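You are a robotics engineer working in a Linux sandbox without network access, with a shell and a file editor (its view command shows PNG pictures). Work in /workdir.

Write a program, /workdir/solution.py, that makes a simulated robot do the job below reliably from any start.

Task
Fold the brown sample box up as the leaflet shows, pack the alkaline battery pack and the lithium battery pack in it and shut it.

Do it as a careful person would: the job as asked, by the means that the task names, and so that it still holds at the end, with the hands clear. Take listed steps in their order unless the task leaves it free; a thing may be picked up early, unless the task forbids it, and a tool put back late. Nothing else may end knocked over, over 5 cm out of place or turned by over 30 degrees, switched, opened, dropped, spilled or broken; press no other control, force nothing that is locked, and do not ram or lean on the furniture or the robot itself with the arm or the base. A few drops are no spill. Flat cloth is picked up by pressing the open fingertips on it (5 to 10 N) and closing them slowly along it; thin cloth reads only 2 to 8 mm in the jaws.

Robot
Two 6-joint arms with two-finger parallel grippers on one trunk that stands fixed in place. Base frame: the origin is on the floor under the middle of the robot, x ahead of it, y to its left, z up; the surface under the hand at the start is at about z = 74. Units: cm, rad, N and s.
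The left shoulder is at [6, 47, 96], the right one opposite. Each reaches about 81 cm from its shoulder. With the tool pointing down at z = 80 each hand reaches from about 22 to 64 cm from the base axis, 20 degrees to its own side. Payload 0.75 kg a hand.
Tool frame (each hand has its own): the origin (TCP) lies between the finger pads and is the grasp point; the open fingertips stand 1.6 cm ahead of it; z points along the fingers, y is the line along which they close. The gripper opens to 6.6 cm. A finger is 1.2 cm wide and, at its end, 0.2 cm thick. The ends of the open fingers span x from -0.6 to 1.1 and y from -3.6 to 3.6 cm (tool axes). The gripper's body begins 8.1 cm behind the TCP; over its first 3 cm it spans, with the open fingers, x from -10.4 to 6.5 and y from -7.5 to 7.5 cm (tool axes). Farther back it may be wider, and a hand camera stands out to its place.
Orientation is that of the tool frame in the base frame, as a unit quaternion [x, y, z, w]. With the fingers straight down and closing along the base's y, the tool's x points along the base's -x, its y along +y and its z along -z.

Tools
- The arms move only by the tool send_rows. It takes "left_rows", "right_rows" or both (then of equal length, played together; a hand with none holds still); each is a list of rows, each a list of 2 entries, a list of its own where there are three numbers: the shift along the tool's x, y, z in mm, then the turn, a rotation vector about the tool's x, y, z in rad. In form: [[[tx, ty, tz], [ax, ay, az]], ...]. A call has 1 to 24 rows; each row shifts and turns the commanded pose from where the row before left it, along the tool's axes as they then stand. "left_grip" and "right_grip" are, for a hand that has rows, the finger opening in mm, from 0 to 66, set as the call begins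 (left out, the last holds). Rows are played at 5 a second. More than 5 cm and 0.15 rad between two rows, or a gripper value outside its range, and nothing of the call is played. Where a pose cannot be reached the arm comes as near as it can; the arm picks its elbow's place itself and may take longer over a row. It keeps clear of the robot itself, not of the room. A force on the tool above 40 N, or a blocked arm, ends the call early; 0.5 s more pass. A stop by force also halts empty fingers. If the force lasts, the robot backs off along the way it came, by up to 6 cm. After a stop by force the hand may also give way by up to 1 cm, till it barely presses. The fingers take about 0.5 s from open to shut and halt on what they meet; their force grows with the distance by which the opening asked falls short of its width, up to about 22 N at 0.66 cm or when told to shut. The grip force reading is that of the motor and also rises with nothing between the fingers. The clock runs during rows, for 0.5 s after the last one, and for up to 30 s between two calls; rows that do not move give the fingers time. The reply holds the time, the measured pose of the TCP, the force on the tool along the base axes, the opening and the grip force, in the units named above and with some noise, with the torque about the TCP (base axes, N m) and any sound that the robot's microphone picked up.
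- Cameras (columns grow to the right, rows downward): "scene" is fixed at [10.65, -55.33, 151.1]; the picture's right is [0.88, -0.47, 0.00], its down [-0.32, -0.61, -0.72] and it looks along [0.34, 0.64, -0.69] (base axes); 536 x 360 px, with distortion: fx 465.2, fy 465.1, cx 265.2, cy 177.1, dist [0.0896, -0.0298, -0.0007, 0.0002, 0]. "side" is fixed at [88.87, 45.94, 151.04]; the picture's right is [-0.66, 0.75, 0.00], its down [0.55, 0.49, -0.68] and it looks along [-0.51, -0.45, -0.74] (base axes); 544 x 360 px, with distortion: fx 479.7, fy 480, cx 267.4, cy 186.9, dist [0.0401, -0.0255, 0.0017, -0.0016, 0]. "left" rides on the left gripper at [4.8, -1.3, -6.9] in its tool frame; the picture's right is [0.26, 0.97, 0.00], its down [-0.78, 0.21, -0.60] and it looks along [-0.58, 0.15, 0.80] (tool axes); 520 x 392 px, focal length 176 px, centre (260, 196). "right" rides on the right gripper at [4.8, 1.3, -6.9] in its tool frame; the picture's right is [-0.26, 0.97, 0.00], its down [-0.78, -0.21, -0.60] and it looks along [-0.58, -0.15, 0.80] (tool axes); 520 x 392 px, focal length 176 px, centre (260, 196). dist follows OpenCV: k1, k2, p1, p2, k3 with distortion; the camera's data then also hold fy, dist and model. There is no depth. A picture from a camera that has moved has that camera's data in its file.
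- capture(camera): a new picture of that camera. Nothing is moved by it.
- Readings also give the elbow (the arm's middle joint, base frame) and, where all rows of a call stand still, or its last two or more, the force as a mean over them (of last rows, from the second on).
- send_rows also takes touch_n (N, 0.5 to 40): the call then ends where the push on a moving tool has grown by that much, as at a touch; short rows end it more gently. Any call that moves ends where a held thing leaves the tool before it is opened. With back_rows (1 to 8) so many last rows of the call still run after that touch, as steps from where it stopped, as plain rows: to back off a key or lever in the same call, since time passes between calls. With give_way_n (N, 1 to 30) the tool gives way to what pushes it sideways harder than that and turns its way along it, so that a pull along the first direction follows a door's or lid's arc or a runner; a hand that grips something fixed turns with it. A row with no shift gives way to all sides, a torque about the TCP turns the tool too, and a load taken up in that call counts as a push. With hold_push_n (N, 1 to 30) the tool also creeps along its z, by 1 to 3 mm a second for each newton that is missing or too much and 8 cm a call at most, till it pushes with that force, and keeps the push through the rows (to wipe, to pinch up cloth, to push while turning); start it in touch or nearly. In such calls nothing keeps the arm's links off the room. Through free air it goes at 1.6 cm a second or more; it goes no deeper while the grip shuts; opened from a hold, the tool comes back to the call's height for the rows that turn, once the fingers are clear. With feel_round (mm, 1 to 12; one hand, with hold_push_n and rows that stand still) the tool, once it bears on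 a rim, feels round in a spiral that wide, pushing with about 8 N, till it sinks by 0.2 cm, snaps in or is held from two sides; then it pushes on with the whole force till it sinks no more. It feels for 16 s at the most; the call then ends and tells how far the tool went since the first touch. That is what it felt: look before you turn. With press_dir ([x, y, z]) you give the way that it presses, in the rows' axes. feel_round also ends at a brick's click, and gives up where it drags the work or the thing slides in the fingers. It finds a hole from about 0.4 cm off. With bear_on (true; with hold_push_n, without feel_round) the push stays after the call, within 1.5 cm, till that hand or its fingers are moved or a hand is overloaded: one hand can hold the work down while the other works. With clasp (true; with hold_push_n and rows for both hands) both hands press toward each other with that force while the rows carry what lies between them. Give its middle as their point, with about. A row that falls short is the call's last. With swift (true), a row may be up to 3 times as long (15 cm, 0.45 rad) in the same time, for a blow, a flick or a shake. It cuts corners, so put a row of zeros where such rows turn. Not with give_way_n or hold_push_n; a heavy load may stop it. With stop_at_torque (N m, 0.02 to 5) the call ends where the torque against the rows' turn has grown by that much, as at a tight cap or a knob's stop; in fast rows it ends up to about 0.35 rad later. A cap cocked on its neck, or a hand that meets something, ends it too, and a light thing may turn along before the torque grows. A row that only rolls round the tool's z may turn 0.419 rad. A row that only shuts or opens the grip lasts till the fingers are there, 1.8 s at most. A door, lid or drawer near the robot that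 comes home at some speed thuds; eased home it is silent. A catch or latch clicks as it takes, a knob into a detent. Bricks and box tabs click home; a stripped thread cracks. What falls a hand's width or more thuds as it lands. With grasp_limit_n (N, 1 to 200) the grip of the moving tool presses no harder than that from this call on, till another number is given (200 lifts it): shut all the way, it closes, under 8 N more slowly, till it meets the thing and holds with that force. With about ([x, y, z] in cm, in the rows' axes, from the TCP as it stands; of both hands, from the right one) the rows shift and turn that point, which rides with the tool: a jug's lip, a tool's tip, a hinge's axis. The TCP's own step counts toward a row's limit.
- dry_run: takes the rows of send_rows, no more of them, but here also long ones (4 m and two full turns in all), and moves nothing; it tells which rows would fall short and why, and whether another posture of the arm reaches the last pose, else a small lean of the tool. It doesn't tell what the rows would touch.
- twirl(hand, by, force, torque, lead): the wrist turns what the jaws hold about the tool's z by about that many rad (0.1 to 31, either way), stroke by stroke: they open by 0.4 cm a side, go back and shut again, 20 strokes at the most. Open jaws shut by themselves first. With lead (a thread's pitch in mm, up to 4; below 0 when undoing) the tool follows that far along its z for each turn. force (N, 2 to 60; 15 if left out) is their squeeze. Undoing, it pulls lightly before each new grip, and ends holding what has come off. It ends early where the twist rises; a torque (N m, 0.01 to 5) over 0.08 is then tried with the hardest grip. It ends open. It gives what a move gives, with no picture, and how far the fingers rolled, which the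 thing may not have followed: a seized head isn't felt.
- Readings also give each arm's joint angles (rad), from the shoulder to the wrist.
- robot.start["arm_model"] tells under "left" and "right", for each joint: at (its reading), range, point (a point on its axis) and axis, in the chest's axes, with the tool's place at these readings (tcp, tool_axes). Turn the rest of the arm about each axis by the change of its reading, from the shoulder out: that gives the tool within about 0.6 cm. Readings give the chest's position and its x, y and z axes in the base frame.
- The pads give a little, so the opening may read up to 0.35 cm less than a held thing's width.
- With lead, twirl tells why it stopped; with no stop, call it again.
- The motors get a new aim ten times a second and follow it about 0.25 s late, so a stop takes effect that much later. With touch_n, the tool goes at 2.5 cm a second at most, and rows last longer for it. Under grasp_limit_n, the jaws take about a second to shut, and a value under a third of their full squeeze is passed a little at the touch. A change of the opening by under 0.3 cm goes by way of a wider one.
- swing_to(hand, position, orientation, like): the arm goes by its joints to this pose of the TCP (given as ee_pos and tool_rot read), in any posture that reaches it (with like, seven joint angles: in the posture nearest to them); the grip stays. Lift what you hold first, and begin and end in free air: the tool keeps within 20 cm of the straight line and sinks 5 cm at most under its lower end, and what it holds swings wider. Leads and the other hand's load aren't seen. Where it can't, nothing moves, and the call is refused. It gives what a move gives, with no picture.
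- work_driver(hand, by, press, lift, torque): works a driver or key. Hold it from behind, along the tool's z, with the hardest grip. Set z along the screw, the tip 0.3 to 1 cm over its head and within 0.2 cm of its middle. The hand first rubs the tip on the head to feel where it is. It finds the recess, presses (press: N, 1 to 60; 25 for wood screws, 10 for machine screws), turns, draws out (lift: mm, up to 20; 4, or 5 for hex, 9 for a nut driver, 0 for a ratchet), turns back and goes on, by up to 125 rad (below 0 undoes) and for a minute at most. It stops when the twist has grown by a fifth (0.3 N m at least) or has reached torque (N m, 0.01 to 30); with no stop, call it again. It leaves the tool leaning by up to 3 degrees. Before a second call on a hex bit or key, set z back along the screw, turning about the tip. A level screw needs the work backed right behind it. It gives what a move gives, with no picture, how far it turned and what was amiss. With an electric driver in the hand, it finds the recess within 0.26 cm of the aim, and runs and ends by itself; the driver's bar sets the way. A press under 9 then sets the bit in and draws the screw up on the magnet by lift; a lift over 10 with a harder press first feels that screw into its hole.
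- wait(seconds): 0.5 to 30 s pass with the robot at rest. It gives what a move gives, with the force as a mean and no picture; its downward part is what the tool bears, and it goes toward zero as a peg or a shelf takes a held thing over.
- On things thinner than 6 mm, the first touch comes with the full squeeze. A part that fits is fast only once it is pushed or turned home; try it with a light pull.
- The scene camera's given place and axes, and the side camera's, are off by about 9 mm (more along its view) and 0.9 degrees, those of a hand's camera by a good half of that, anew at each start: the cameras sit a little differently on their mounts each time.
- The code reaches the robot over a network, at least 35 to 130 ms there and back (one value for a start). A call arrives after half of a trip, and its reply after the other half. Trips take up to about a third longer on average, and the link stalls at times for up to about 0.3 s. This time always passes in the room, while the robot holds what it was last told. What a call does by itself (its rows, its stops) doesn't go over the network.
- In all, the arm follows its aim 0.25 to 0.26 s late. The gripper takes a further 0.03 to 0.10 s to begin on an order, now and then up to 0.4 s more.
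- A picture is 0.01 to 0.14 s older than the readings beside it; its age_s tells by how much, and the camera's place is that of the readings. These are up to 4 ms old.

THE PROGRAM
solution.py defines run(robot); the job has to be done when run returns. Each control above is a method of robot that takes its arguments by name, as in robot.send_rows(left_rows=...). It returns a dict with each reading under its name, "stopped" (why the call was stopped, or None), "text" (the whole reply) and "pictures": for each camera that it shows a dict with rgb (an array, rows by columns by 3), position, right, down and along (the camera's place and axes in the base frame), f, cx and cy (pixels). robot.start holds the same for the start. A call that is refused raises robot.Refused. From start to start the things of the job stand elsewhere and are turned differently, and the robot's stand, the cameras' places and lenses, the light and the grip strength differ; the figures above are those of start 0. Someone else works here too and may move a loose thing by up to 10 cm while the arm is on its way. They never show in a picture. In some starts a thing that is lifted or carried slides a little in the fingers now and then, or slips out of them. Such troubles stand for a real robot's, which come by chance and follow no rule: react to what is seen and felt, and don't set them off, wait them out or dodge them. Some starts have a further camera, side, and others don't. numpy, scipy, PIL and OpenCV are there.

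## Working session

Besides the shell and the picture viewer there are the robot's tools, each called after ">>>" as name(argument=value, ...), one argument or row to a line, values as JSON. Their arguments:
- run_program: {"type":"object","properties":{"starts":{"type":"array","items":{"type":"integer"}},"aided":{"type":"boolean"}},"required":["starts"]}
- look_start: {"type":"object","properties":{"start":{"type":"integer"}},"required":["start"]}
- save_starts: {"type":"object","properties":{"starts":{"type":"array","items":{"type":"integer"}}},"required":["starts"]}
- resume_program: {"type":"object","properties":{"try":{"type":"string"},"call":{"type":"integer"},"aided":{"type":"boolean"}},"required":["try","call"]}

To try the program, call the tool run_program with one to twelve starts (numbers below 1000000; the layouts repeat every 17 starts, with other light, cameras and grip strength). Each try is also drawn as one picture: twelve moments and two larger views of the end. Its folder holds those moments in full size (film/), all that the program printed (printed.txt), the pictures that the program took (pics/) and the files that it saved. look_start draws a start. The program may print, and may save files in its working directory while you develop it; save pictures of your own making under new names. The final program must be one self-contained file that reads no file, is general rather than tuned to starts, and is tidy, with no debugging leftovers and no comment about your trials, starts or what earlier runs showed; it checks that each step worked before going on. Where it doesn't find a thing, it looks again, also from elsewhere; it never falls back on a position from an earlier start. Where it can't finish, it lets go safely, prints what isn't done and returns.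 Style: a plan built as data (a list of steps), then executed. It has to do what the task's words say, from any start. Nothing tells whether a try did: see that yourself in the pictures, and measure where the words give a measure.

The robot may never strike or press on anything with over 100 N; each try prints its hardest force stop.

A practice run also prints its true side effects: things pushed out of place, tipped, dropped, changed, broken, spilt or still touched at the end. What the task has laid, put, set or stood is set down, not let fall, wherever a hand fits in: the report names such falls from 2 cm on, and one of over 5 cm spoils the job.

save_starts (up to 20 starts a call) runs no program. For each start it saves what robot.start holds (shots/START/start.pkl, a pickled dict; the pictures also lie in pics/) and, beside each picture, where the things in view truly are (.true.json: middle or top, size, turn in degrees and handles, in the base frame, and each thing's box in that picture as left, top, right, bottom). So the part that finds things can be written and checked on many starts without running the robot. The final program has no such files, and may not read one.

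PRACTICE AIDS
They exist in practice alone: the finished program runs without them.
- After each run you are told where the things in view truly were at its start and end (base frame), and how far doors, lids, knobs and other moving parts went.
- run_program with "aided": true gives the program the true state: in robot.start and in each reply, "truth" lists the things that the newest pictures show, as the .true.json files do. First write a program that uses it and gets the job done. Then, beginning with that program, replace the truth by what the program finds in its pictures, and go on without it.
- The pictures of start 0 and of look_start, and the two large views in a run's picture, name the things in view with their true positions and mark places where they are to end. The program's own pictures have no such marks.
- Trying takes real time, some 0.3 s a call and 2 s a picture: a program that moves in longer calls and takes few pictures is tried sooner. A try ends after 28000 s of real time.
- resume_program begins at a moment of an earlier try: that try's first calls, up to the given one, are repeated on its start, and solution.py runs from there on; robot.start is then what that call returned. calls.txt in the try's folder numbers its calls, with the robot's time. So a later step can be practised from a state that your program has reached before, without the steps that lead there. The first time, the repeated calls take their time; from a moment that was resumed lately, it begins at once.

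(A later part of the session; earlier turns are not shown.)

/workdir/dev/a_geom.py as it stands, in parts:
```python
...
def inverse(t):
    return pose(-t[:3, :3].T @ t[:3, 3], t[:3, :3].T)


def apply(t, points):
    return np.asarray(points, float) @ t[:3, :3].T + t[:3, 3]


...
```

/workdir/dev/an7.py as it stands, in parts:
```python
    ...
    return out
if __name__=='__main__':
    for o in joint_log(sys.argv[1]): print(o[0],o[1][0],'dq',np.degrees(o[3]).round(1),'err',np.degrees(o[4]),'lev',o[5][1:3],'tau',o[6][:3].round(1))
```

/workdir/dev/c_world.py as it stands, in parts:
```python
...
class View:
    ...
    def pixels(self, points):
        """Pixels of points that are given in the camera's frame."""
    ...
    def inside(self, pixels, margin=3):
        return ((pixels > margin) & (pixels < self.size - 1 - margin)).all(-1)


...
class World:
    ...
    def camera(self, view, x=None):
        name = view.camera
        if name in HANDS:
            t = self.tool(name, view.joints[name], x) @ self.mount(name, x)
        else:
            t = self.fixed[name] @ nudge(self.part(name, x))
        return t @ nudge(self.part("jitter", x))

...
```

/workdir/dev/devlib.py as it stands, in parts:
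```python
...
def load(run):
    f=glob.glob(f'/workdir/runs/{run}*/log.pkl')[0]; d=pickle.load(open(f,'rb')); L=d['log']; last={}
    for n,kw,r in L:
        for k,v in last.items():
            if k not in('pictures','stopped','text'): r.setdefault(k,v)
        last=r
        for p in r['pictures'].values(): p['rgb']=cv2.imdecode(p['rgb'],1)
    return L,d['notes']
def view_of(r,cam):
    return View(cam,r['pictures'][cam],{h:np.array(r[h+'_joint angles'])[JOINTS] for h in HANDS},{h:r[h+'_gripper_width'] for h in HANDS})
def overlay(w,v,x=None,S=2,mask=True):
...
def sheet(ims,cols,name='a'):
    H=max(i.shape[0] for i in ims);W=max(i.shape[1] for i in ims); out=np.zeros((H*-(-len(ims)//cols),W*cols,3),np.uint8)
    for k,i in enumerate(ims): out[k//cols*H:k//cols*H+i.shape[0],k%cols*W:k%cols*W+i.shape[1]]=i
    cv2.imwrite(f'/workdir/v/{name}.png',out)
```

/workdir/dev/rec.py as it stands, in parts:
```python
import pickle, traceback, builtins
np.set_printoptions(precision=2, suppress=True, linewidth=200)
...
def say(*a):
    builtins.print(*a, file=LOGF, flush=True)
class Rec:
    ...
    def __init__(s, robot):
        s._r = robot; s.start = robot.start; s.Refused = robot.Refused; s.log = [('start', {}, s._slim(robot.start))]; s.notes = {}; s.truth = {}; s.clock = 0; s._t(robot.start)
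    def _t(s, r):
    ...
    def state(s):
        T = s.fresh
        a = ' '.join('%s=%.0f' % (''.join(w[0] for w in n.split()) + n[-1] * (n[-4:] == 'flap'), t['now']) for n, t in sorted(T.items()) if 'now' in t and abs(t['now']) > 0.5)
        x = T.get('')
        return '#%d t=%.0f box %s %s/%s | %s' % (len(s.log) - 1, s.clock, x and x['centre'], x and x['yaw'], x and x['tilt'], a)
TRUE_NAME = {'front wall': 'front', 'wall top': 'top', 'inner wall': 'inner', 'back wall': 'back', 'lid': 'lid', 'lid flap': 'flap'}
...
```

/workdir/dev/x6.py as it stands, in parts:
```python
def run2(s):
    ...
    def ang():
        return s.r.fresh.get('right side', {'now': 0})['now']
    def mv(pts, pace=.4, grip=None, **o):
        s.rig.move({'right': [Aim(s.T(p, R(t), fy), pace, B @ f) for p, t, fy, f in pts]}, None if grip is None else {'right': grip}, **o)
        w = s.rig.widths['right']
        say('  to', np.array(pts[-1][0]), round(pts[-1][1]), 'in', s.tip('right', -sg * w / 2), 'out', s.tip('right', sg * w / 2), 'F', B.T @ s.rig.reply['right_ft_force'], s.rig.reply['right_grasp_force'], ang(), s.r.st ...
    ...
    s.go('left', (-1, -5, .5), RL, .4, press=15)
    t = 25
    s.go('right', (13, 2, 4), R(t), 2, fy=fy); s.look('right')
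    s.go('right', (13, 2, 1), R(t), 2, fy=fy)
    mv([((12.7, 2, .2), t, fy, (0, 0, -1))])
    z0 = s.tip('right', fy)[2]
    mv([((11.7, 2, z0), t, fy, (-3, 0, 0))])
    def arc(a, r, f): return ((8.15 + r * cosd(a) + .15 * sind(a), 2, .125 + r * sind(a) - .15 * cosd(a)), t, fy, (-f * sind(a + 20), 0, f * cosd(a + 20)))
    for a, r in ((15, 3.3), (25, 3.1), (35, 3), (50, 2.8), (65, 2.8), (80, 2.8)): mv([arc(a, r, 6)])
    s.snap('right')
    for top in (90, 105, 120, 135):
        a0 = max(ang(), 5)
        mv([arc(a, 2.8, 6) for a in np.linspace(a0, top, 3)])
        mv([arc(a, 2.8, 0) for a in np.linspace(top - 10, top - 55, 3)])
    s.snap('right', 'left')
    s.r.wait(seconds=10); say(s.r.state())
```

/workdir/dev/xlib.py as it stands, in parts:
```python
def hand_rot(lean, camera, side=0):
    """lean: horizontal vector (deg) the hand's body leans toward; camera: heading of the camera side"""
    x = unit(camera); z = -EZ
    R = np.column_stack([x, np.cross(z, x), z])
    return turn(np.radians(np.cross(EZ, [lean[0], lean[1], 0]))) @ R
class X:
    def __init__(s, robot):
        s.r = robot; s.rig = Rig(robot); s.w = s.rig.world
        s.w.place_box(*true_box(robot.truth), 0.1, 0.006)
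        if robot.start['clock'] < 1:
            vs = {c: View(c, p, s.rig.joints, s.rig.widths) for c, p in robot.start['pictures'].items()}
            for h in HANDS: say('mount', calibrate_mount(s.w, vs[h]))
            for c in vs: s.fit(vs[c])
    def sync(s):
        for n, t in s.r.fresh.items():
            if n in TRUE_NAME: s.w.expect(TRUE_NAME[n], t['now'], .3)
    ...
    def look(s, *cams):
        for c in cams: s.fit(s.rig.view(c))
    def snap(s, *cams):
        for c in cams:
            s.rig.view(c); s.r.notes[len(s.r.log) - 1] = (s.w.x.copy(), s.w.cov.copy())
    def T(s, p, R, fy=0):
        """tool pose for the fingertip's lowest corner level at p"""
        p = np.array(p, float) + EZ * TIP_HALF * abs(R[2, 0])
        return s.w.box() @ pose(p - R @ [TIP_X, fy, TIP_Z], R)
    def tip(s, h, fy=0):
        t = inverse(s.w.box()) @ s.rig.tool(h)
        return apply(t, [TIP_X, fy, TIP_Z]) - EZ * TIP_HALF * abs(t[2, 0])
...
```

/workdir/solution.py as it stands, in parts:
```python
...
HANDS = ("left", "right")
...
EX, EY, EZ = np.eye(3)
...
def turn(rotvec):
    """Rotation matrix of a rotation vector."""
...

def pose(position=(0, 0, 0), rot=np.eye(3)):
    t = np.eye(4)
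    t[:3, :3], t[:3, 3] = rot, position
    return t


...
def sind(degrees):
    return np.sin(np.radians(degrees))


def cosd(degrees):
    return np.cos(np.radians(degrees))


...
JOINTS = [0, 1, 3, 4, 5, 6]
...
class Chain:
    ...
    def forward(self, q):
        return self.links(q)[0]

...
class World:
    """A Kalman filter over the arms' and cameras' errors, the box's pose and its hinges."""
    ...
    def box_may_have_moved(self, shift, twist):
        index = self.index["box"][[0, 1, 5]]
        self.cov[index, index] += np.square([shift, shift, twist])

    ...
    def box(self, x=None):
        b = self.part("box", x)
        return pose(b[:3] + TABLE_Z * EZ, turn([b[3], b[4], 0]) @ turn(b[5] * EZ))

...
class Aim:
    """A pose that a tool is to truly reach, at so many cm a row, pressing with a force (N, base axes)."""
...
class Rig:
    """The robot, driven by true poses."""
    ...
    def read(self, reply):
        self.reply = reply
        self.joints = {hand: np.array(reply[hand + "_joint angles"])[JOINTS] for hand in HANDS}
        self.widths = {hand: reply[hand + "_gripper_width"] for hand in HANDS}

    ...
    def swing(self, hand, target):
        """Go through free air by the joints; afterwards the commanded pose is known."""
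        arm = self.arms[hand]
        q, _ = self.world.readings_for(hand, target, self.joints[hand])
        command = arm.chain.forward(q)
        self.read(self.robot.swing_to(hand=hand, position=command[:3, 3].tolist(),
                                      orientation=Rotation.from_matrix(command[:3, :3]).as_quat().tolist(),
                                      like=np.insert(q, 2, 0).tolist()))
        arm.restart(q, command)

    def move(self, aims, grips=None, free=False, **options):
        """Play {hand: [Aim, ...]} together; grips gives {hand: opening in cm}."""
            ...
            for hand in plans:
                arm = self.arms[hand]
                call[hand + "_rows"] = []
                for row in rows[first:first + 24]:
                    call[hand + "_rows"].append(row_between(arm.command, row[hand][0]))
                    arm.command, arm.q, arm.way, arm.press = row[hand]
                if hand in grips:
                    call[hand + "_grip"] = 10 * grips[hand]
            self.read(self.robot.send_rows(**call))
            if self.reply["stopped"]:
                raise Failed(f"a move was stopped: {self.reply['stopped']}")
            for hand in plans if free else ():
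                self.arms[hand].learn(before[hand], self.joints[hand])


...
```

```bash
cd /workdir/dev; python3 - <<'E'
s=open('xlib.py').read()
s=s.replace('''        s.r = robot; s.rig = Rig(robot); s.w = s.rig.world
        s.w.place_box''','''        s.r = robot
        if RESUME:
            st = pickle.loads(base64.b64decode(RESUME)); robot.start = dict(st['start'], **{k: v for k, v in robot.start.items() if k != 'pictures'})
            s.rig = Rig(robot); s.w = s.rig.world; s.w.x, s.w.cov = st['x'], st['cov']; robot.base = st['call']; robot.truth = dict(st['truth'], **robot.truth)
            for h in HANDS: s.rig.arms[h].__dict__.update(st[h])
            return
        s.rig = Rig(robot); s.w = s.rig.world
        s.w.place_box''')
s=s.replace('''    def sync(s):''','''    def mark(s, name):
        st = dict(s.r.start); st['pictures'] = {c: {k: v for k, v in p.items() if k != 'rgb'} for c, p in st['pictures'].items()}
        d = {'start': st, 'x': s.w.x.copy(), 'cov': s.w.cov.copy(), 'call': s.r.base + len(s.r.log) - 1, 'truth': dict(s.r.truth)}
        for h in HANDS: d[h] = {k: np.copy(v) for k, v in s.rig.arms[h].__dict__.items() if isinstance(v, np.ndarray)}
        s.r.notes['mark', name] = d; say('MARK', name, d['call'])
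    def sync(s):''')
open('xlib.py','w').write(s)
s=open('rec.py').read()
s=s.replace("import pickle, traceback, builtins","import pickle, traceback, builtins, base64\nRESUME = None").replace("s.clock = 0; s._t","s.clock = 0; s.base = 0; s._t").replace("(len(s.log) - 1, s.clock","(s.base + len(s.log) - 1, s.clock")
open('rec.py','w').write(s)
s=open('x6.py').read()
i=s.index("    for a, r in ((15, 3.3)")
s=s[:i]+'''    s.mark('under')
    for a, r in ((15, 3.3), (25, 3.1), (35, 3), (50, 2.8)): mv([arc(a, r, 6)])
    s.w.box_may_have_moved(.5, .03); s.look('right')
    for top, hold, t2 in ((60, 0, 25), (90, 0, 25), (90, 10, 25), (120, 0, 10), (150, 0, -5), (170, 0, -15)):
        a0 = max(ang(), 5)
        path = []
        for a in np.linspace(a0, top, 6):
            t = np.interp(a, [70, 170], [25, -15]); path.append(arc(a, 2.8, 6))
        mv(path, .6)
        if hold: s.r.wait(seconds=hold); say(s.r.state())
        path = []
        for a in np.linspace(top - 10, max(top * .2, 10), 6):
            t = np.interp(a, [70, 170], [25, -15]); path.append(arc(a, 3, 0))
        mv(path, .6)
        s.r.wait(seconds=3); say(s.r.state())
    s.snap('right', 'left')
    s.r.wait(seconds=20); say(s.r.state())
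'''
open('x6.py','w').write(s)
E
cat > build.sh <<'E'
#!/bin/bash
# usage: [R="run mark"] build.sh files...
cd /workdir/dev; cat [a-z]_*.py rec.py "$@" > ../solution.py
if [ -n "$R" ]; then python3 - $R >> ../solution.py <<'P'
import sys,pickle,glob,base64
d=pickle.load(open(glob.glob(f'/workdir/runs/{sys.argv[1]}*/log.pkl')[0],'rb'))['notes']['mark',sys.argv[2]]
print('RESUME = %r'%base64.b64encode(pickle.dumps(d))); print('resume at call',d['call'],file=sys.stderr)
P
fi
python3 -m py_compile ../solution.py; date
E
./build.sh xlib.py x6.py
```

```text
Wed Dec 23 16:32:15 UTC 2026
```

>>> run_program(
  starts=[6],
  aided=true,
)

```text
start 6: the program ran to its end; ended at 101 s after 47 calls; force stops 0; side effects: sample box is still touched; picture: runs/012_start6/film.png
truly, at the start (base frame, cm): brown sample box middle [43.4, -2.2, 74.1], turned -176.0 degrees; alkaline battery pack middle [34.4, 30.0, 74.9], turned 106.0 degrees; brown sample box inside top [43.4, -2.4, 74.3], turned -176.0 degrees; lithium battery pack middle [49.7, 22.7, 74.9], turned 64.0 degrees; brown sample box right side middle [33.4, -2.9, 74.1], turned to 0.0 degrees (shut 90.0, open 0.0); brown sample box right front ear middle [32.7, 6.6, 74.1], turned to 0.0 degrees (shut 90.0, open 0.0); brown sample box right back ear middle [34.1, -12.3, 74.1], turned to 0.0 degrees (shut 90.0, open 0.0); brown sample box front wall middle [42.7, 7.3, 74.1], turned to -0.0 degrees (shut 90.0, open 0.0); brown sample box back wall middle [44.1, -11.7, 74.1], turned to -0.0 degrees (shut 90.0, open 0.0); brown sample box wall top middle [42.6, 9.5, 74.1], turned to 0.0 degrees (shut 90.0, open 0.0); brown sample box inner wall middle [42.4, 11.6, 74.1], turned to 0.0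 degrees (shut 90.0, open 0.0); brown sample box left side middle [53.4, -1.5, 74.1], turned to 0.0 degrees (shut 90.0, open 0.0); brown sample box right lid wing middle [35.7, -21.6, 74.1], turned to 0.0 degrees (shut 90.0, open 0.0); yellow t-shirt middle [61.5, 42.0, 75.1], its own corners (two of the hem, then the upper outer ends) [[73.5, 44.4, 75.3], [73.3, 37.8, 74.9], [64.7, 35.0, 74.9], [64.8, 49.2, 75.1]], the middle of its top edge [74.0, 42.2, 74.8], 27% lying open; brown sample box lid middle [44.8, -20.7, 74.1], turned to -0.0 degrees (shut 90.0, open 0.0); brown sample box left front ear middle [52.7, 8.1, 74.1], turned to 0.0 degrees (shut 90.0, open 0.0)
truly, at the end (base frame, cm): brown sample box middle [44.2, -1.4, 74.1], turned -175.0 degrees; alkaline battery pack middle [34.4, 30.0, 74.9], turned 106.0 degrees; brown sample box inside top [44.3, -1.5, 74.3], turned -175.0 degrees; lithium battery pack middle [49.7, 22.7, 74.9], turned 64.0 degrees; brown sample box front wall middle [43.3, 8.1, 74.2], turned to 0.5 degrees (shut 90.0, open 0.0); brown sample box right side middle [34.3, -2.3, 74.1], turned to 0.0 degrees (shut 90.0, open 0.0); brown sample box wall top middle [43.1, 10.3, 74.2], turned to -0.0 degrees (shut 90.0, open 0.0); brown sample box inner wall middle [42.9, 12.5, 74.2], turned to -0.0 degrees (shut 90.0, open 0.0); brown sample box right back ear middle [35.2, -11.7, 74.2], turned to 0.5 degrees (shut 90.0, open 0.0); brown sample box left front ear middle [53.3, 9.1, 74.2], turned to 0.0 degrees (shut 90.0, open 0.0); brown sample box left side middle [54.2, -0.4, 74.2], turned to 0.1 degrees (shut 90.0, open 0.0); brown sample box right front ear middle [33.4, 7.3, 74.2], turned to 0.0 degrees (shut 90.0, open 0.0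); brown sample box back wall middle [45.1, -10.8, 74.1], turned to 0.0 degrees (shut 90.0, open 0.0); brown sample box right lid wing middle [37.0, -20.9, 74.2], turned to 0.0 degrees (shut 90.0, open 0.0); brown sample box left back ear middle [55.1, -9.8, 74.2], turned to 0.2 degrees (shut 90.0, open 0.0); brown sample box lid middle [46.0, -19.8, 74.2], turned to -0.0 degrees (shut 90.0, open 0.0)
truly, parts that move: brown sample box right side turns from 90 (shut) to 0 (open) degrees: 0 at the start, 0 to 0.9 on the way, 0 at the end; brown sample box right front ear turns from 90 (shut) to 0 (open) degrees: 0 at the start, 0 to 0 on the way, 0 at the end; brown sample box right back ear turns from 90 (shut) to 0 (open) degrees: 0 at the start, 0 to 0.5 on the way, 0.5 at the end; brown sample box front wall turns from 90 (shut) to 0 (open) degrees: -0 at the start, -0 to 0.6 on the way, 0.5 at the end; brown sample box back wall turns from 90 (shut) to 0 (open) degrees: -0 at the start, -0 to 0.2 on the way, 0 at the end; brown sample box wall top turns from 90 (shut) to 0 (open) degrees: 0 at the start, 0 to 0 on the way, -0 at the end; brown sample box inner wall turns from 90 (shut) to 0 (open) degrees: 0 at the start, 0 to 0 on the way, -0 at the end; brown sample box left side turns from 90 (shut) to 0 (open) degrees: 0 at the start, 0 to 0.1 on the way, 0.1 at the end
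and} hand cannot reach {np.round(aim.tool[:3, 3], 1)}")
<run_path>.Failed: the right hand cannot reach [42.5 -3.2 75.5]
```

```bash
cd /workdir; tail -n +32 runs/012_start6/log.txt | sed 's/in \[[^]]*\] //' | cut -c1-150
```

```text
  to [11.38  2.    0.83] 25 out [10.67  1.95  1.39] F [-2.64 -3.78 -5.  ] 0.0 0.9 #27 t=36 box [44.3, -1.5, 74.1] -1
  to [11.02  2.    1.3 ] 25 out [10.36  2.2   1.63] F [ 1.32  1.39 -6.9 ] 0.0 0.9 #28 t=37 box [44.3, -1.5, 74.1] -1
  to [10.69  2.    1.72] 25 out [9.69 1.54 2.57] F [-0.03  2.01 -6.  ] 0.1 0.9 #29 t=38 box [44.3, -1.5, 74.1] -1
  to [10.06  2.    2.17] 25 out [8.82 1.84 2.81] F [6.1  9.01 1.8 ] 0.0 0.9 #30 t=39 box [44.3, -1.5, 74.1] -1
  look right 0.97 [ 0.01  0.24 -0.01] [44.4  -1.28 -0.08] -174.4
  to [9.68 2.   2.47] 25 out [8.41 2.02 3.07] F [ 1.2  1.2 -5.4] 0.0 0.9 #32 t=42 box [44.3, -1.4, 74.1] -1
  to [11.12  2.    0.6 ] 25 out [11.08  2.17  0.55] F [-1.99 -2.14  3.8 ] 0.0 0.6 #33 t=45 box [44.3, -1.4, 74.1] -1
#34 t=48 box [44.3, -1.4, 74.1] -175.0/0 | 
  to [8.3  2.   2.92] 17 out [7.18 2.24 2.9 ] F [8.66 9.59 1.1 ] 0.1 0.0 #35 t=51 box [44.3, -1.4, 74.1] -1
  to [11.05  2.    0.91] 25 out [11.05  2.17  0.62] F [0.05 0.6  4.4 ] 0.1 0.0 #36 t=55 box [44.3, -1.4, 74.1] -1
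#37 t=58 box [44.3, -1.4, 74.1] -175.0/0 | 
  to [8.3  2.   2.92] 17 out [7.07 2.3  2.91] F [8.54 9.4  2.3 ] 0.0 0.0 #38 t=61 box [44.3, -1.4, 74.1] -1
#39 t=72 box [44.3, -1.4, 74.1] -175.0/0 | 
  to [11.05  2.    0.91] 25 out [11.1   2.07  0.63] F [-0.59  0.15  3.7 ] 0.1 0.0 #40 t=75 box [44.3, -1.4, 74.1] -1
#41 t=79 box [44.3, -1.4, 74.1] -175.0/0 | 
  to [6.88 2.   2.62] 5 out [6.18 2.44 2.02] F [10.41 10.14  2.5 ] 0.0 0.0 #42 t=82 box [44.3, -1.4, 74.1] -1
  to [10.95  2.    1.21] 25 out [10.99  2.17  0.9 ] F [-0.9  -2.33  3.6 ] 0.0 0.0 #43 t=86 box [44.2, -1.4, 74.1] -1
#44 t=89 box [44.2, -1.4, 74.1] -175.0/0 | 
  to [5.8  2.   1.65] -7 out [5.64 2.39 1.  ] F [15.   12.05  6.39] 0.1 0.0 #45 t=94 box [44.2, -1.4, 74.1] -1
  to [10.82  2.    1.5 ] 25 out [10.74  1.93  1.31] F [-2.13 -2.63  3.8 ] 0.1 0.0 #46 t=98 box [44.2, -1.4, 74.1] -1
#47 t=101 box [44.2, -1.4, 74.1] -175.0/0 | 
Traceback (most recent call last):
  File "solution.py", line 785, in run
    try: run2(X(robot))
         ~~~~^^^^^^^^^^
  File "solution.py", line 840, in run2
    mv(path, .6)
    ~~^^^^^^^^^^
  File "solution.py", line 800, in mv
    s.rig.move({'right': [Aim(s.T(p, R(t), fy), pace, B @ f) for p, t, fy, f in pts]}, None if grip is None else {'right': grip}, **o)
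    ~~~~~~~~~~^^^^^^^^^^^^^^^^^^^^^^^^^^^^^^^^^^^^^^^^^^^^^^^^^^^^^^^^^^^^^^^^^^^^^^^^^^^^^^^^^^^^^^^^^^^^^^^^^^^^^^^^^^^^^^^^^^^^^^^^
  File "solution.py", line 666, in move
    plans[hand] = arm.commands(arm.stations(path, q), q)
                               ~~~~~~~~~~~~^^^^^^^^^
  File "solution.py", line 604, in stations
    raise Failed(f"the {self.hand} hand cannot reach {np.round(aim.tool[:3, 3], 1)}")
<run_path>.Failed: the right hand cannot reach [42.5 -3.2 75.5]
```

```bash
cd /workdir; sed -n 9,31p runs/012_start6/log.txt | cut -c1-160;  sed -n 9,13p runs/011_start6/log.txt | cut -c1-160
```

```text
r [5.9 2.  4.6] err [ 0.18  0.05 -0.29] F [-6.5, -9.5, 3.0] #4 t=8 box [43.4, -2.2, 74.1] -176.0/0 | 
  look right 0.99 [-0.09  0.01  0.01] [43.46 -2.2   0.  ] -175.8
r [5.9 2.  1.5] err [ 0.36  0.36 -0.42] F [1.1, 1.1, 3.0] #6 t=10 box [43.4, -2.2, 74.1] -176.0/0 | 
  to [5.9  2.   0.35] 3 in [5.75 2.04 0.47] out [12.34  2.02  0.13] F [8.55 9.8  4.2 ] 0.0 0.0 #7 t=11 box [43.5, -2.1, 74.1] -17
  to [5.9  2.   0.35] 3 in [5.8  2.08 0.41] out [12.32  2.03  0.06] F [-10.98 -10.22  17.5 ] 0.0 0.0 #8 t=12 box [43.5, -2.1, 74.1] -17
  to [5.9  2.   0.35] 3 in [6.4  2.02 0.37] out [12.07  2.02  0.13] F [ 4.97  0.63 24.7 ] 13.3 0.5 #9 t=14 box [43.2, -2.1, 74.1] -17
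  to [5.9  2.   0.35] -6 in [6.64 2.07 0.37] out [10.    2.13  0.68] F [ 0.57  0.86 16.4 ] 1.2 0.4 #10 t=16 box [43.0, -2.1, 74.1] -1
#11 t=18 box [44.3, -1.7, 74.1] -175.0/0 | fw=1
r [14.  2.  6.] err [ 0.03  0.22 -0.25] F [6.8, 10.6, -2.1] #12 t=20 box [44.3, -1.7, 74.1] -175.0/0 | fw=1
  look right 0.98 [ 0.96  0.4  -0.  ] [44.35 -1.6  -0.  ] -175.1
l [  0. -12.  16.] err [-0.01  0.03 -0.09] F [-9.1, 5.7, 0.6] #15 t=23 box [44.3, -1.7, 74.1] -175.0/0 | fw=1
  look left 0.98 [-0.25 -0.3  -0.16] [44.33 -1.6  -0.04] -175.1
l [-1. -5.  5.] err [ 0.05  0.02 -0.07] F [-8.9, 7.1, 3.4] #17 t=26 box [44.3, -1.7, 74.1] -175.0/0 | fw=1
  look left 0.99 [-0.03 -0.11 -0.15] [44.36 -1.63 -0.06] -175.1
l [-1.  -5.   1.5] err [ 0.01  0.05 -0.18] F [-8.6, 6.8, 4.9] #19 t=27 box [44.3, -1.7, 74.1] -175.0/0 | fw=1
l [-1.  -5.   0.5] err [0.02 0.09 0.06] F [-7.4, 6.5, 4.6] #20 t=28 box [44.3, -1.7, 74.1] -175.0/0 | fw=1
l [-1.  -5.   0.5] err [0.11 0.06 0.  ] F [13.0, -11.9, 15.1] #21 t=30 box [44.3, -1.6, 74.1] -175.0/0 | fw=1
r [13.  2.  4.] err [ 0.1   0.16 -0.07] F [1.0, 1.4, 3.7] #22 t=31 box [44.3, -1.5, 74.1] -175.0/0 | 
  look right 0.97 [-0.03  0.15 -0.05] [44.4  -1.56 -0.08] -174.9
r [13.  2.  1.] err [ 0.12 -0.07  0.16] F [-4.4, -8.6, 3.7] #24 t=33 box [44.3, -1.5, 74.1] -175.0/0 | 
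  to [12.7  2.   0.2] 25 in [7.15 2.03 2.68] out [12.58  1.9   0.17] F [ 7.9  10.05  5.7 ] 0.4 0.5 #25 t=34 box [44.2, -1.5, 74.1] -1
  to [11.7   2.    0.17] 25 in [6.4  1.73 2.76] out [11.92  1.67  0.19] F [11.37  7.24  7.  ] 2.5 0.3 #26 t=35 box [44.3, -1.5, 74.1] -1
MARK under 26
r [5.9 2.  4.6] err [ 0.06  0.09 -0.16] F [-6.4, -9.5, 3.0] #4 t=8 box [43.4, -2.2, 74.1] -176.0/0 | 
  look right 0.98 [-0.12  0.    0.01] [43.46 -2.21  0.01] -175.7
r [5.9 2.  1.5] err [ 0.26  0.36 -0.41] F [2.2, 2.0, 2.9] #6 t=10 box [43.4, -2.2, 74.1] -176.0/0 | 
  to [5.9  2.   0.35] 3 in [5.94 2.3  0.37] out [12.53  2.3   0.06] F [1.7  2.58 9.8 ] 0.0 0.0 #7 t=11 box [43.5, -2.0, 74.1] -17
  to [5.9  2.   0.35] 3 in [5.9  2.33 0.37] out [12.49  2.32  0.05] F [ 7.5  11.88 24.5 ] 0.0 0.0 #8 t=13 box [43.5, -2.0, 74.1] -17
```

```bash
cd /workdir/dev; cat > mkmark.py <<'E'
from devlib import *
import base64
d=pickle.load(open(glob.glob(f'/workdir/runs/{sys.argv[1]}*/log.pkl')[0],'rb')); N=d['notes']; key=sys.argv[2]
if ('mark',key) in N: m=N['mark',key]
else:
    L,N=load(sys.argv[1]); k=int(key); st=dict(L[0][2]); w=World(st)
    st['pictures']={c:{a:v for a,v in p.items() if a!='rgb'} for c,p in st['pictures'].items()}
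    cmd={h:w.chains[h].forward(np.array(st[h+'_joint angles'])[JOINTS]) for h in HANDS}; T={}
    for n,kw,r in L[:k+1]:
        T.update({t['name'].replace('brown sample box', '').strip(): t for t in r.get('truth', [])})
        if n=='swing_to': cmd[kw['hand']]=pose(kw['position'],Rotation.from_quat(kw['orientation']).as_matrix())
        if n=='send_rows':
            for h in HANDS:
                for a,b in kw.get(h+'_rows',[]): cmd[h]=cmd[h]@pose(np.array(a)/10,turn(np.array(b)))
    x,cov=N[max(i for i in N if isinstance(i,int) and i<=k)]
    m={'start':st,'x':x,'cov':cov,'call':k,'truth':T}
    for h in HANDS: m[h]={'command':cmd[h]}
print('RESUME = %r'%base64.b64encode(pickle.dumps(m))); print('resume at call',m['call'],file=sys.stderr)
E
cat > build.sh <<'E'
#!/bin/bash
# usage: [R="run mark"] build.sh files...
cd /workdir/dev; cat [a-z]_*.py rec.py "$@" > ../solution.py
if [ -n "$R" ]; then python3 mkmark.py $R >> ../solution.py; fi
python3 -m py_compile ../solution.py; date
E
cat > x7.py <<'E'
def run2(s):
    def R(t): return hand_rot((t, np.interp(t, [-25, 25], [30, 5])), EY)
    sg = np.sign(R(0)[0, 1]); fy = sg * 3
    s.w.box_may_have_moved(.5, .03); s.look('right')
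    B = s.w.box()[:3, :3]
    def ang():
        return s.r.fresh.get('right side', {'now': 0})['now']
    def mv(pts, pace=.4, grip=None, **o):
        s.rig.move({'right': [Aim(s.T(p, R(t), fy), pace, B @ f) for p, t, fy, f in pts]}, None if grip is None else {'right': grip}, **o)
        say('  to', np.array(pts[-1][0]), round(pts[-1][1]), 'out', s.tip('right', fy), 'F', B.T @ s.rig.reply['right_ft_force'], ang(), s.r.state()[:34])
    def arc(a, r, f): return ((8.15 + r * cosd(a) + .15 * sind(a), 2, .125 + r * sind(a) - .15 * cosd(a)), np.interp(a, [70, 170], [25, -20]), fy, (-f * sind(a + 20), 0, f * cosd(a + 20)))
    for top, hold in ((60, 0), (90, 0), (90, 10), (120, 0), (150, 0), (170, 0)):
        a0 = max(ang(), 5)
        mv([arc(a, 2.9, 5) for a in np.linspace(a0, top, 6)], .6)
        if hold: s.r.wait(seconds=hold); say(s.r.state())
        mv([arc(a, 3, 0) for a in np.linspace(top - 10, max(top * .2, 10), 6)], .6)
        s.r.wait(seconds=3); say(s.r.state())
    s.snap('right', 'left')
    s.r.wait(seconds=20); say(s.r.state())
E
R="011 32" ./build.sh xlib.py x7.py
```

```text
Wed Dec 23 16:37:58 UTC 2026resume at call 32
```

>>> resume_program(
  try="011_start6",
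  call=32,
  aided=true,
)

```text
start 6: the program ran to its end; ended at 108 s after 18 calls; force stops 1, the hardest at 40 N; side effects: sample box is still touched; sample box right side is still touched; picture: runs/013_start6/film.png
truly, at the start (base frame, cm): brown sample box middle [43.4, -2.2, 74.1], turned -176.0 degrees; alkaline battery pack middle [34.4, 30.0, 74.9], turned 106.0 degrees; brown sample box inside top [43.4, -2.4, 74.3], turned -176.0 degrees; lithium battery pack middle [49.7, 22.7, 74.9], turned 64.0 degrees; brown sample box right side middle [33.4, -2.9, 74.1], turned to 0.0 degrees (shut 90.0, open 0.0); brown sample box right front ear middle [32.7, 6.6, 74.1], turned to 0.0 degrees (shut 90.0, open 0.0); brown sample box right back ear middle [34.1, -12.3, 74.1], turned to 0.0 degrees (shut 90.0, open 0.0); brown sample box front wall middle [42.7, 7.3, 74.1], turned to -0.0 degrees (shut 90.0, open 0.0); brown sample box back wall middle [44.1, -11.7, 74.1], turned to -0.0 degrees (shut 90.0, open 0.0); brown sample box wall top middle [42.6, 9.5, 74.1], turned to 0.0 degrees (shut 90.0, open 0.0); brown sample box inner wall middle [42.4, 11.6, 74.1], turned to 0.0 degrees (shut 90.0, open 0.0); brown sample box left side middle [53.4, -1.5, 74.1], turned to 0.0 degrees (shut 90.0, open 0.0); brown sample box right lid wing middle [35.7, -21.6, 74.1], turned to 0.0 degrees (shut 90.0, open 0.0); yellow t-shirt middle [61.5, 42.0, 75.1], its own corners (two of the hem, then the upper outer ends) [[73.5, 44.4, 75.3], [73.3, 37.8, 74.9], [64.7, 35.0, 74.9], [64.8, 49.2, 75.1]], the middle of its top edge [74.0, 42.2, 74.8], 27% lying open; brown sample box lid middle [44.8, -20.7, 74.1], turned to -0.0 degrees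 (shut 90.0, open 0.0); brown sample box left front ear middle [52.7, 8.1, 74.1], turned to 0.0 degrees (shut 90.0, open 0.0)
truly, at the end (base frame, cm): brown sample box middle [44.5, -1.2, 74.1], turned -172.0 degrees; alkaline battery pack middle [34.4, 30.0, 74.9], turned 106.0 degrees; brown sample box inside top [44.5, -1.4, 74.3], turned -172.0 degrees; lithium battery pack middle [49.7, 22.7, 74.9], turned 64.0 degrees; brown sample box front wall middle [43.2, 8.2, 74.2], turned to 0.3 degrees (shut 90.0, open 0.0); brown sample box right side middle [37.8, -2.1, 75.4], turned to 138.4 degrees (shut 90.0, open 0.0); brown sample box wall top middle [42.9, 10.4, 74.2], turned to -0.0 degrees (shut 90.0, open 0.0); brown sample box inner wall middle [42.6, 12.5, 74.2], turned to -0.0 degrees (shut 90.0, open 0.0); brown sample box back wall middle [45.8, -10.6, 74.1], turned to 0.1 degrees (shut 90.0, open 0.0); brown sample box right front ear middle [36.2, 7.3, 75.7], turned to -10.6 degrees (shut 90.0, open 0.0); brown sample box right back ear middle [38.8, -11.5, 75.7], turned to -10.6 degrees (shut 90.0, open 0.0); brown sample box left front ear middle [53.1, 9.7, 74.2], turned to 0.4 degrees (shut 90.0, open 0.0); brown sample box left side middle [54.4, 0.2, 74.2], turned to 0.1 degrees (shut 90.0, open 0.0); brown sample box left back ear middle [55.6, -9.2, 74.2], turned to 0.1 degrees (shut 90.0, open 0.0); brown sample box lid middle [47.0, -19.6, 74.2], turned to -0.0 degrees (shut 90.0, open 0.0); brown sample box right lid wing middle [38.0, -21.0, 74.2], turned to -0.0 degrees (shut 90.0, open 0.0)
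truly, parts that move: brown sample box right side turns from 90 (shut) to 0 (open) degrees: 0 at the start, 0 to 139.6 on the way, 138.4 at the end; brown sample box right front ear turns from 90 (shut) to 0 (open) degrees: 0 at the start, -10.7 to 0 on the way, -10.6 at the end; brown sample box right back ear turns from 90 (shut) to 0 (open) degrees: 0 at the start, -10.7 to 0.1 on the way, -10.6 at the end; brown sample box front wall turns from 90 (shut) to 0 (open) degrees: -0 at the start, -0 to 0.5 on the way, 0.3 at the end; brown sample box back wall turns from 90 (shut) to 0 (open) degrees: -0 at the start, -0 to 0.2 on the way, 0.1 at the end; brown sample box wall top turns from 90 (shut) to 0 (open) degrees: 0 at the start, 0 to 0 on the way, -0 at the end; brown sample box inner wall turns from 90 (shut) to 0 (open) degrees: 0 at the start, 0 to 0 on the way, -0 at the end; brown sample box left side turns from 90 (shut) to 0 (open) degrees: 0 at the start, 0 to 0.1 on the way, 0.1 at the end
on the tool passed its limit at 40 N (the readings are from after the stop); the commanded pose is now the measured one
```

```bash
cd /workdir; cat runs/013*/log.txt | cut -c1-150
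```

```text
  look right 0.92 [ 0.5   0.19 -0.01] [44.22 -1.13 -0.07] -173.4
  to [9.73 2.   2.56] 25 out [9.81 2.1  2.29] F [ 5.21 -1.11  2.29] 56.9 #34 t=46 box [44.4, -1.3, 74.1] -1
  to [11.12  2.    0.6 ] 25 out [11.44  2.24  0.18] F [-1.03 -1.09  2.8 ] 29.7 #35 t=48 box [44.4, -1.3, 74.1] -1
#36 t=51 box [44.3, -1.3, 74.1] -174.0/0 | rs=30
  to [8.3  2.   3.02] 16 out [8.36 2.12 2.54] F [15.73 10.55  3.19] 85.2 #37 t=54 box [44.4, -1.3, 74.1] -1
  to [11.05  2.    0.91] 25 out [11.24  2.32  0.56] F [-2.18 -2.36  3.6 ] 41.2 #38 t=57 box [44.4, -1.3, 74.1] -1
#39 t=61 box [44.4, -1.3, 74.1] -173.0/0 | rs=41
  to [8.3  2.   3.02] 16 out [8.46 2.14 2.67] F [14.4   9.5   3.49] 84.2 #40 t=63 box [44.4, -1.3, 74.1] -1
#41 t=74 box [44.4, -1.3, 74.1] -173.0/0 | rs=89
  to [11.05  2.    0.91] 25 out [11.3   2.29  0.58] F [-3.51 -2.51  3.8 ] 50.9 #42 t=77 box [44.4, -1.3, 74.1] -1
#43 t=80 box [44.4, -1.3, 74.1] -173.0/0 | rs=51
  to [6.83 2.   2.71] 2 out [6.86 2.07 2.53] F [13.46  7.49  5.19] 118.9 #44 t=84 box [44.4, -1.3, 74.1] -1
  to [10.95  2.    1.21] 25 out [11.17  2.17  0.95] F [-1.28 -2.37  4.1 ] 59.5 #45 t=88 box [44.4, -1.3, 74.1] -1
#46 t=91 box [44.4, -1.3, 74.1] -173.0/0 | rs=60
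  to [5.71 2.   1.7 ] -11 out [6.09 2.15 1.87] F [18.66 12.32 14.68] 139.6 #47 t=96 box [44.4, -1.3, 74.1] -1
  to [10.82  2.    1.5 ] 25 out [11.19  2.14  0.99] F [-1.17 -3.19  4.  ] 72.5 #48 t=100 box [44.4, -1.3, 74.1] -
#49 t=103 box [44.3, -1.3, 74.1] -173.0/0 | rbe=-1 rfe=-1 rs=72
Traceback (most recent call last):
  File "solution.py", line 785, in run
    try: run2(X(robot))
         ~~~~^^^^^^^^^^
  File "solution.py", line 801, in run2
    mv([arc(a, 2.9, 5) for a in np.linspace(a0, top, 6)], .6)
    ~~^^^^^^^^^^^^^^^^^^^^^^^^^^^^^^^^^^^^^^^^^^^^^^^^^^^^^^^
  File "solution.py", line 796, in mv
    s.rig.move({'right': [Aim(s.T(p, R(t), fy), pace, B @ f) for p, t, fy, f in pts]}, None if grip is None else {'right': grip}, **o)
    ~~~~~~~~~~^^^^^^^^^^^^^^^^^^^^^^^^^^^^^^^^^^^^^^^^^^^^^^^^^^^^^^^^^^^^^^^^^^^^^^^^^^^^^^^^^^^^^^^^^^^^^^^^^^^^^^^^^^^^^^^^^^^^^^^^
  File "solution.py", line 688, in move
    raise Failed(f"a move was stopped: {self.reply['stopped']}")
<run_path>.Failed: a move was stopped: stopped in row 20 (right hand): the force on the tool passed its limit at 40 N (the readings are from after the
```

```bash
cd /workdir/dev; python3 - <<'E'
s=open('x7.py').read()
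s=s.replace("((60, 0), (90, 0), (90, 10), (120, 0), (150, 0), (170, 0))","((135, 0), (135, 5), (135, 15), (135, 30))")
s=s.replace("max(top * .2, 10), 6)], .6)\n        s.r.wait(seconds=3); say(s.r.state())","50, 4)], 1)").replace("a0, top, 6)], .6)","a0, top, 5)], 1)")
open('x7.py','w').write(s)
E
R="011 32" ./build.sh xlib.py x7.py
```

```text
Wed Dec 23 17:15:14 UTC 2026resume at call 32
```

>>> resume_program(
  try="011_start6",
  call=32,
  aided=true,
)

```text
start 6: the program ran to its end; ended at 137 s after 15 calls; force stops 0; side effects: sample box is still touched; picture: runs/014_start6/film.png
truly, at the start (base frame, cm): brown sample box middle [43.4, -2.2, 74.1], turned -176.0 degrees; alkaline battery pack middle [34.4, 30.0, 74.9], turned 106.0 degrees; brown sample box inside top [43.4, -2.4, 74.3], turned -176.0 degrees; lithium battery pack middle [49.7, 22.7, 74.9], turned 64.0 degrees; brown sample box right side middle [33.4, -2.9, 74.1], turned to 0.0 degrees (shut 90.0, open 0.0); brown sample box right front ear middle [32.7, 6.6, 74.1], turned to 0.0 degrees (shut 90.0, open 0.0); brown sample box right back ear middle [34.1, -12.3, 74.1], turned to 0.0 degrees (shut 90.0, open 0.0); brown sample box front wall middle [42.7, 7.3, 74.1], turned to -0.0 degrees (shut 90.0, open 0.0); brown sample box back wall middle [44.1, -11.7, 74.1], turned to -0.0 degrees (shut 90.0, open 0.0); brown sample box wall top middle [42.6, 9.5, 74.1], turned to 0.0 degrees (shut 90.0, open 0.0); brown sample box inner wall middle [42.4, 11.6, 74.1], turned to 0.0 degrees (shut 90.0, open 0.0); brown sample box left side middle [53.4, -1.5, 74.1], turned to 0.0 degrees (shut 90.0, open 0.0); brown sample box right lid wing middle [35.7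, -21.6, 74.1], turned to 0.0 degrees (shut 90.0, open 0.0); yellow t-shirt middle [61.5, 42.0, 75.1], its own corners (two of the hem, then the upper outer ends) [[73.5, 44.4, 75.3], [73.3, 37.8, 74.9], [64.7, 35.0, 74.9], [64.8, 49.2, 75.1]], the middle of its top edge [74.0, 42.2, 74.8], 27% lying open; brown sample box lid middle [44.8, -20.7, 74.1], turned to -0.0 degrees (shut 90.0, open 0.0); brown sample box left front ear middle [52.7, 8.1, 74.1], turned to 0.0 degrees (shut 90.0, open 0.0)
truly, at the end (base frame, cm): brown sample box middle [44.3, -1.3, 74.1], turned -173.0 degrees; alkaline battery pack middle [34.4, 30.0, 74.9], turned 106.0 degrees; brown sample box inside top [44.3, -1.5, 74.3], turned -173.0 degrees; lithium battery pack middle [49.7, 22.7, 74.9], turned 64.0 degrees; brown sample box right side middle [36.0, -2.3, 76.0], turned to 82.8 degrees (shut 90.0, open 0.0); brown sample box front wall middle [43.2, 8.2, 74.2], turned to 0.2 degrees (shut 90.0, open 0.0); brown sample box wall top middle [42.9, 10.3, 74.2], turned to -0.0 degrees (shut 90.0, open 0.0); brown sample box inner wall middle [42.7, 12.5, 74.2], turned to -0.0 degrees (shut 90.0, open 0.0); brown sample box right back ear middle [37.1, -11.7, 76.0], turned to -0.5 degrees (shut 90.0, open 0.0); brown sample box left front ear middle [53.1, 9.4, 74.2], turned to 0.0 degrees (shut 90.0, open 0.0); brown sample box right front ear middle [34.8, 7.2, 76.0], turned to -0.5 degrees (shut 90.0, open 0.0); brown sample box left side middle [54.3, -0.1, 74.1], turned to 0.0 degrees (shut 90.0, open 0.0); brown sample box back wall middle [45.4, -10.8, 74.2], turned to 0.0 degrees (shut 90.0, open 0.0); brown sample box right lid wing middle [37.5, -21.0, 74.2], turned to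 0.0 degrees (shut 90.0, open 0.0); brown sample box left back ear middle [55.3, -9.5, 74.2], turned to 0.1 degrees (shut 90.0, open 0.0); brown sample box lid middle [46.5, -19.7, 74.2], turned to -0.0 degrees (shut 90.0, open 0.0)
truly, parts that move: brown sample box right side turns from 90 (shut) to 0 (open) degrees: 0 at the start, 0 to 138.9 on the way, 82.8 at the end; brown sample box right front ear turns from 90 (shut) to 0 (open) degrees: 0 at the start, -10 to 0 on the way, -0.5 at the end; brown sample box right back ear turns from 90 (shut) to 0 (open) degrees: 0 at the start, -10 to 0.1 on the way, -0.5 at the end; brown sample box front wall turns from 90 (shut) to 0 (open) degrees: -0 at the start, -0 to 0.2 on the way, 0.2 at the end; brown sample box back wall turns from 90 (shut) to 0 (open) degrees: -0 at the start, -0 to 0.1 on the way, 0 at the end; brown sample box wall top turns from 90 (shut) to 0 (open) degrees: 0 at the start, 0 to 0 on the way, -0 at the end; brown sample box inner wall turns from 90 (shut) to 0 (open) degrees: 0 at the start, 0 to 0 on the way, -0 at the end; brown sample box left side turns from 90 (shut) to 0 (open) degrees: 0 at the start, 0 to 0 on the way, 0 at the end
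```

```bash
cd /workdir; cat runs/014*/log.txt | cut -c1-150
```

```text
  look right 0.93 [ 0.5   0.18 -0.01] [44.22 -1.14 -0.07] -173.3
  to [6.21 2.   2.28] -4 out [6.47 1.86 2.07] F [13.22  5.4   6.59] 132.5 #34 t=46 box [44.4, -1.3, 74.1] -1
  to [10.19  2.    2.33] 25 out [10.4   2.24  1.96] F [-7.69 -9.77 -5.69] 66.8 #35 t=49 box [44.4, -1.3, 74.1] -1
  to [6.21 2.   2.28] -4 out [6.27 2.06 2.14] F [15.24  7.98  9.29] 135.5 #36 t=51 box [44.4, -1.3, 74.1] -1
#37 t=57 box [44.4, -1.3, 74.1] -174.0/0 | rbe=-7 rfe=-7 rs=138
  to [10.19  2.    2.33] 25 out [10.41  2.14  2.03] F [-7.48 -8.79 -4.99] 80.2 #38 t=60 box [44.3, -1.3, 74.1] -1
  to [6.21 2.   2.28] -4 out [6.38 2.21 1.99] F [13.87 10.06  8.39] 135.4 #39 t=62 box [44.3, -1.3, 74.1] -1
#40 t=78 box [44.3, -1.3, 74.1] -173.0/0 | rbe=-7 rfe=-7 rs=138
  to [10.19  2.    2.33] 25 out [10.48  2.2   2.02] F [-7.54 -9.29 -5.29] 81.5 #41 t=80 box [44.3, -1.3, 74.1] -1
  to [6.21 2.   2.28] -4 out [6.35 2.24 2.04] F [13.91  8.64  8.59] 135.4 #42 t=83 box [44.3, -1.3, 74.1] -1
#43 t=114 box [44.3, -1.3, 74.1] -173.0/0 | rbe=-10 rfe=-10 rs=139
  to [10.19  2.    2.33] 25 out [10.39  2.07  2.07] F [-8.07 -8.72 -5.39] 82.8 #44 t=116 box [44.3, -1.3, 74.1] -
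#47 t=137 box [44.3, -1.3, 74.1] -173.0/0 | rs=83
```

```bash
cd /workdir; ls runs/014_start6/film runs/011_start6/pics | head -40 | tr '\n' ' '; python3 -c "
import cv2;print(cv2.imread('runs/014_start6/film.png').shape)"
```

```text
runs/011_start6/pics: 000_left.json 000_left.png 000_right.json 000_right.png 000_scene.json 000_scene.png 000_side.json 000_side.png 004_right.json 004_right.png 006_right.json 006_right.png 018_right.json 018_right.png 021_left.json 021_left.png 024_left.json 024_left.png 030_right.json 030_right.png 041_right.json 041_right.png 054_right.json 054_right.png 055_left.json 055_left.png  runs/014_start6/film: 00_42s.png 01_49s.png 02_49s.png 03_57s.png 04_62s.png 05_78s.png 06_78s.png 07_83s.png 08_114s.png 09_137s.png 10_137s.png (1000, 1280, 3)
```

View /workdir/runs/014_start6/film.png

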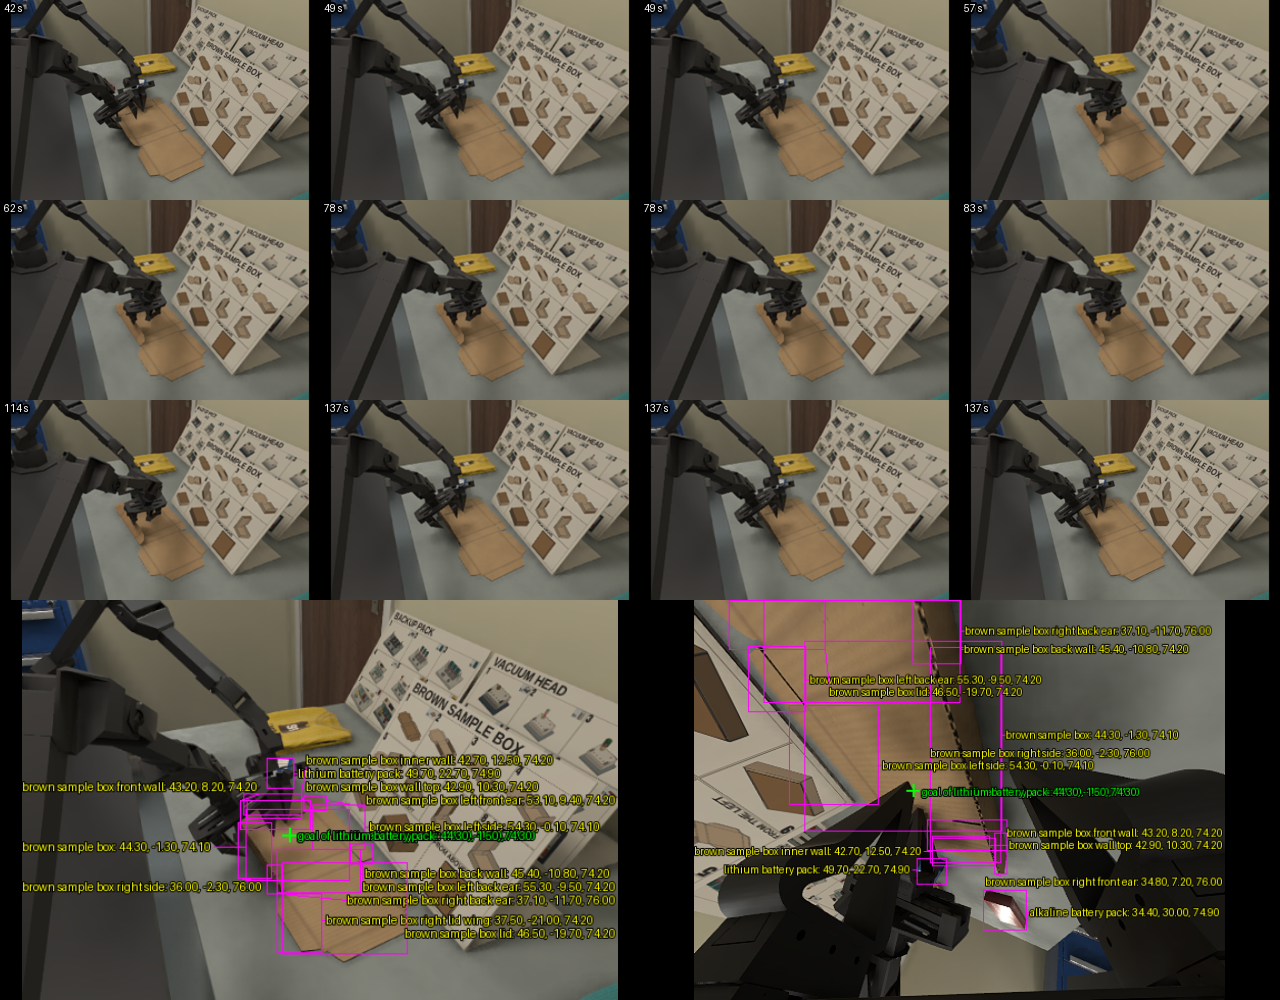

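```bash
cd /workdir/dev; cat > o1.py <<'E'
from devlib import *
import json
def truth(s):
    T={}
    for f in glob.glob(f'../shots/{s}/pics/*.true.json'):
        d=json.load(open(f)); d=d if isinstance(d,list) else d.get('things',d)
        T.update({t['name']:t for t in d})
    return T
def views(s):
    st=pickle.load(open(f'../shots/{s}/start.pkl','rb')); return st,{c:view_of(st,c) for c in st['pictures']}
if __name__=='__main__':
    ims=[]
    for s in range(17):
        st,V=views(s); w=World(st); T=truth(s)
        gx,gy=np.meshgrid(np.arange(80,0,-1/3),np.arange(65,-65,-1/3),indexing='ij'); P=np.stack([gx,gy,gx*0+74],-1)
        out=np.zeros(gx.shape+(3,),np.uint8)
        for c in ('scene','side'):
            if c not in V: continue
            v=V[c]; pc=apply(inverse(w.camera(v)),P); px=v.pixels(pc).astype(np.float32); ok=v.inside(px)&(np.abs(pc[...,0]/pc[...,2])<.8)
            im=cv2.remap(v.lens['rgb'][...,::-1].copy(),px[...,0],px[...,1],1); out[ok]=np.maximum(out,im)[ok]
        for x in (20,40,60): cv2.line(out,(0,(80-x)*3),(390,(80-x)*3),(0,255,0),1)
        for y in (-40,0,40): cv2.line(out,((65-y)*3,0),((65-y)*3,240),(0,255,0),1)
        cv2.putText(out,str(s),(3,15),0,.6,(0,255,255),2); ims.append(out)
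        l=T.get('box leaflet'); print(s,T['brown sample box']['centre'][:2],l and (l['centre'],l['yaw']),[ (t['centre'][:2]) for n,t in T.items() if 'battery' in n])
    sheet(ims[:16],4)
E
python3 o1.py
```

```text
0 [48.7, -0.5] None [[38.2, 23.4], [55.3, 24.2]]
1 [39.4, -12.5] ([69.4, -13.0, 87.3], -85.0) [[33.2, 9.8], [45.1, 14.9]]
2 [42.9, -11.7] None [[36.4, 9.3], [54.0, 10.8]]
3 [41.1, -12.2] None [[34.0, 19.9], [51.3, 19.6]]
4 [44.8, -20.5] None [[38.7, 22.7], [35.2, 10.5]]
5 [33.8, -14.9] None [[31.4, 23.9], [45.2, 20.2]]
6 [43.4, -2.2] None [[34.4, 30.0], [49.7, 22.7]]
7 [43.5, -12.3] None [[50.0, 11.5], [53.3, 21.8]]
8 [40.2, -19.1] ([69.9, -24.6, 87.3], -88.0) [[34.1, 10.8], [58.9, 8.6]]
9 [43.9, -8.9] None [[45.5, 14.5], [58.8, 21.2]]
10 [47.3, -8.8] None [[44.7, 17.7], [58.3, 11.1]]
11 [41.4, -7.9] None [[35.6, 21.5], [47.3, 12.8]]
12 [42.1, -7.4] None [[33.9, 17.1], [49.0, 21.0]]
13 [46.1, -11.6] None [[32.9, 20.4], [49.7, 18.4]]
14 [43.9, -6.1] None [[42.9, 31.2], [38.2, 16.3]]
15 [38.3, -17.6] None [[33.0, 15.2], [49.3, 1.0]]
16 [29.9, -16.1] ([59.5, -20.6, 87.3], -91.0) [[30.7, 16.3], [50.9, 7.9]]
```

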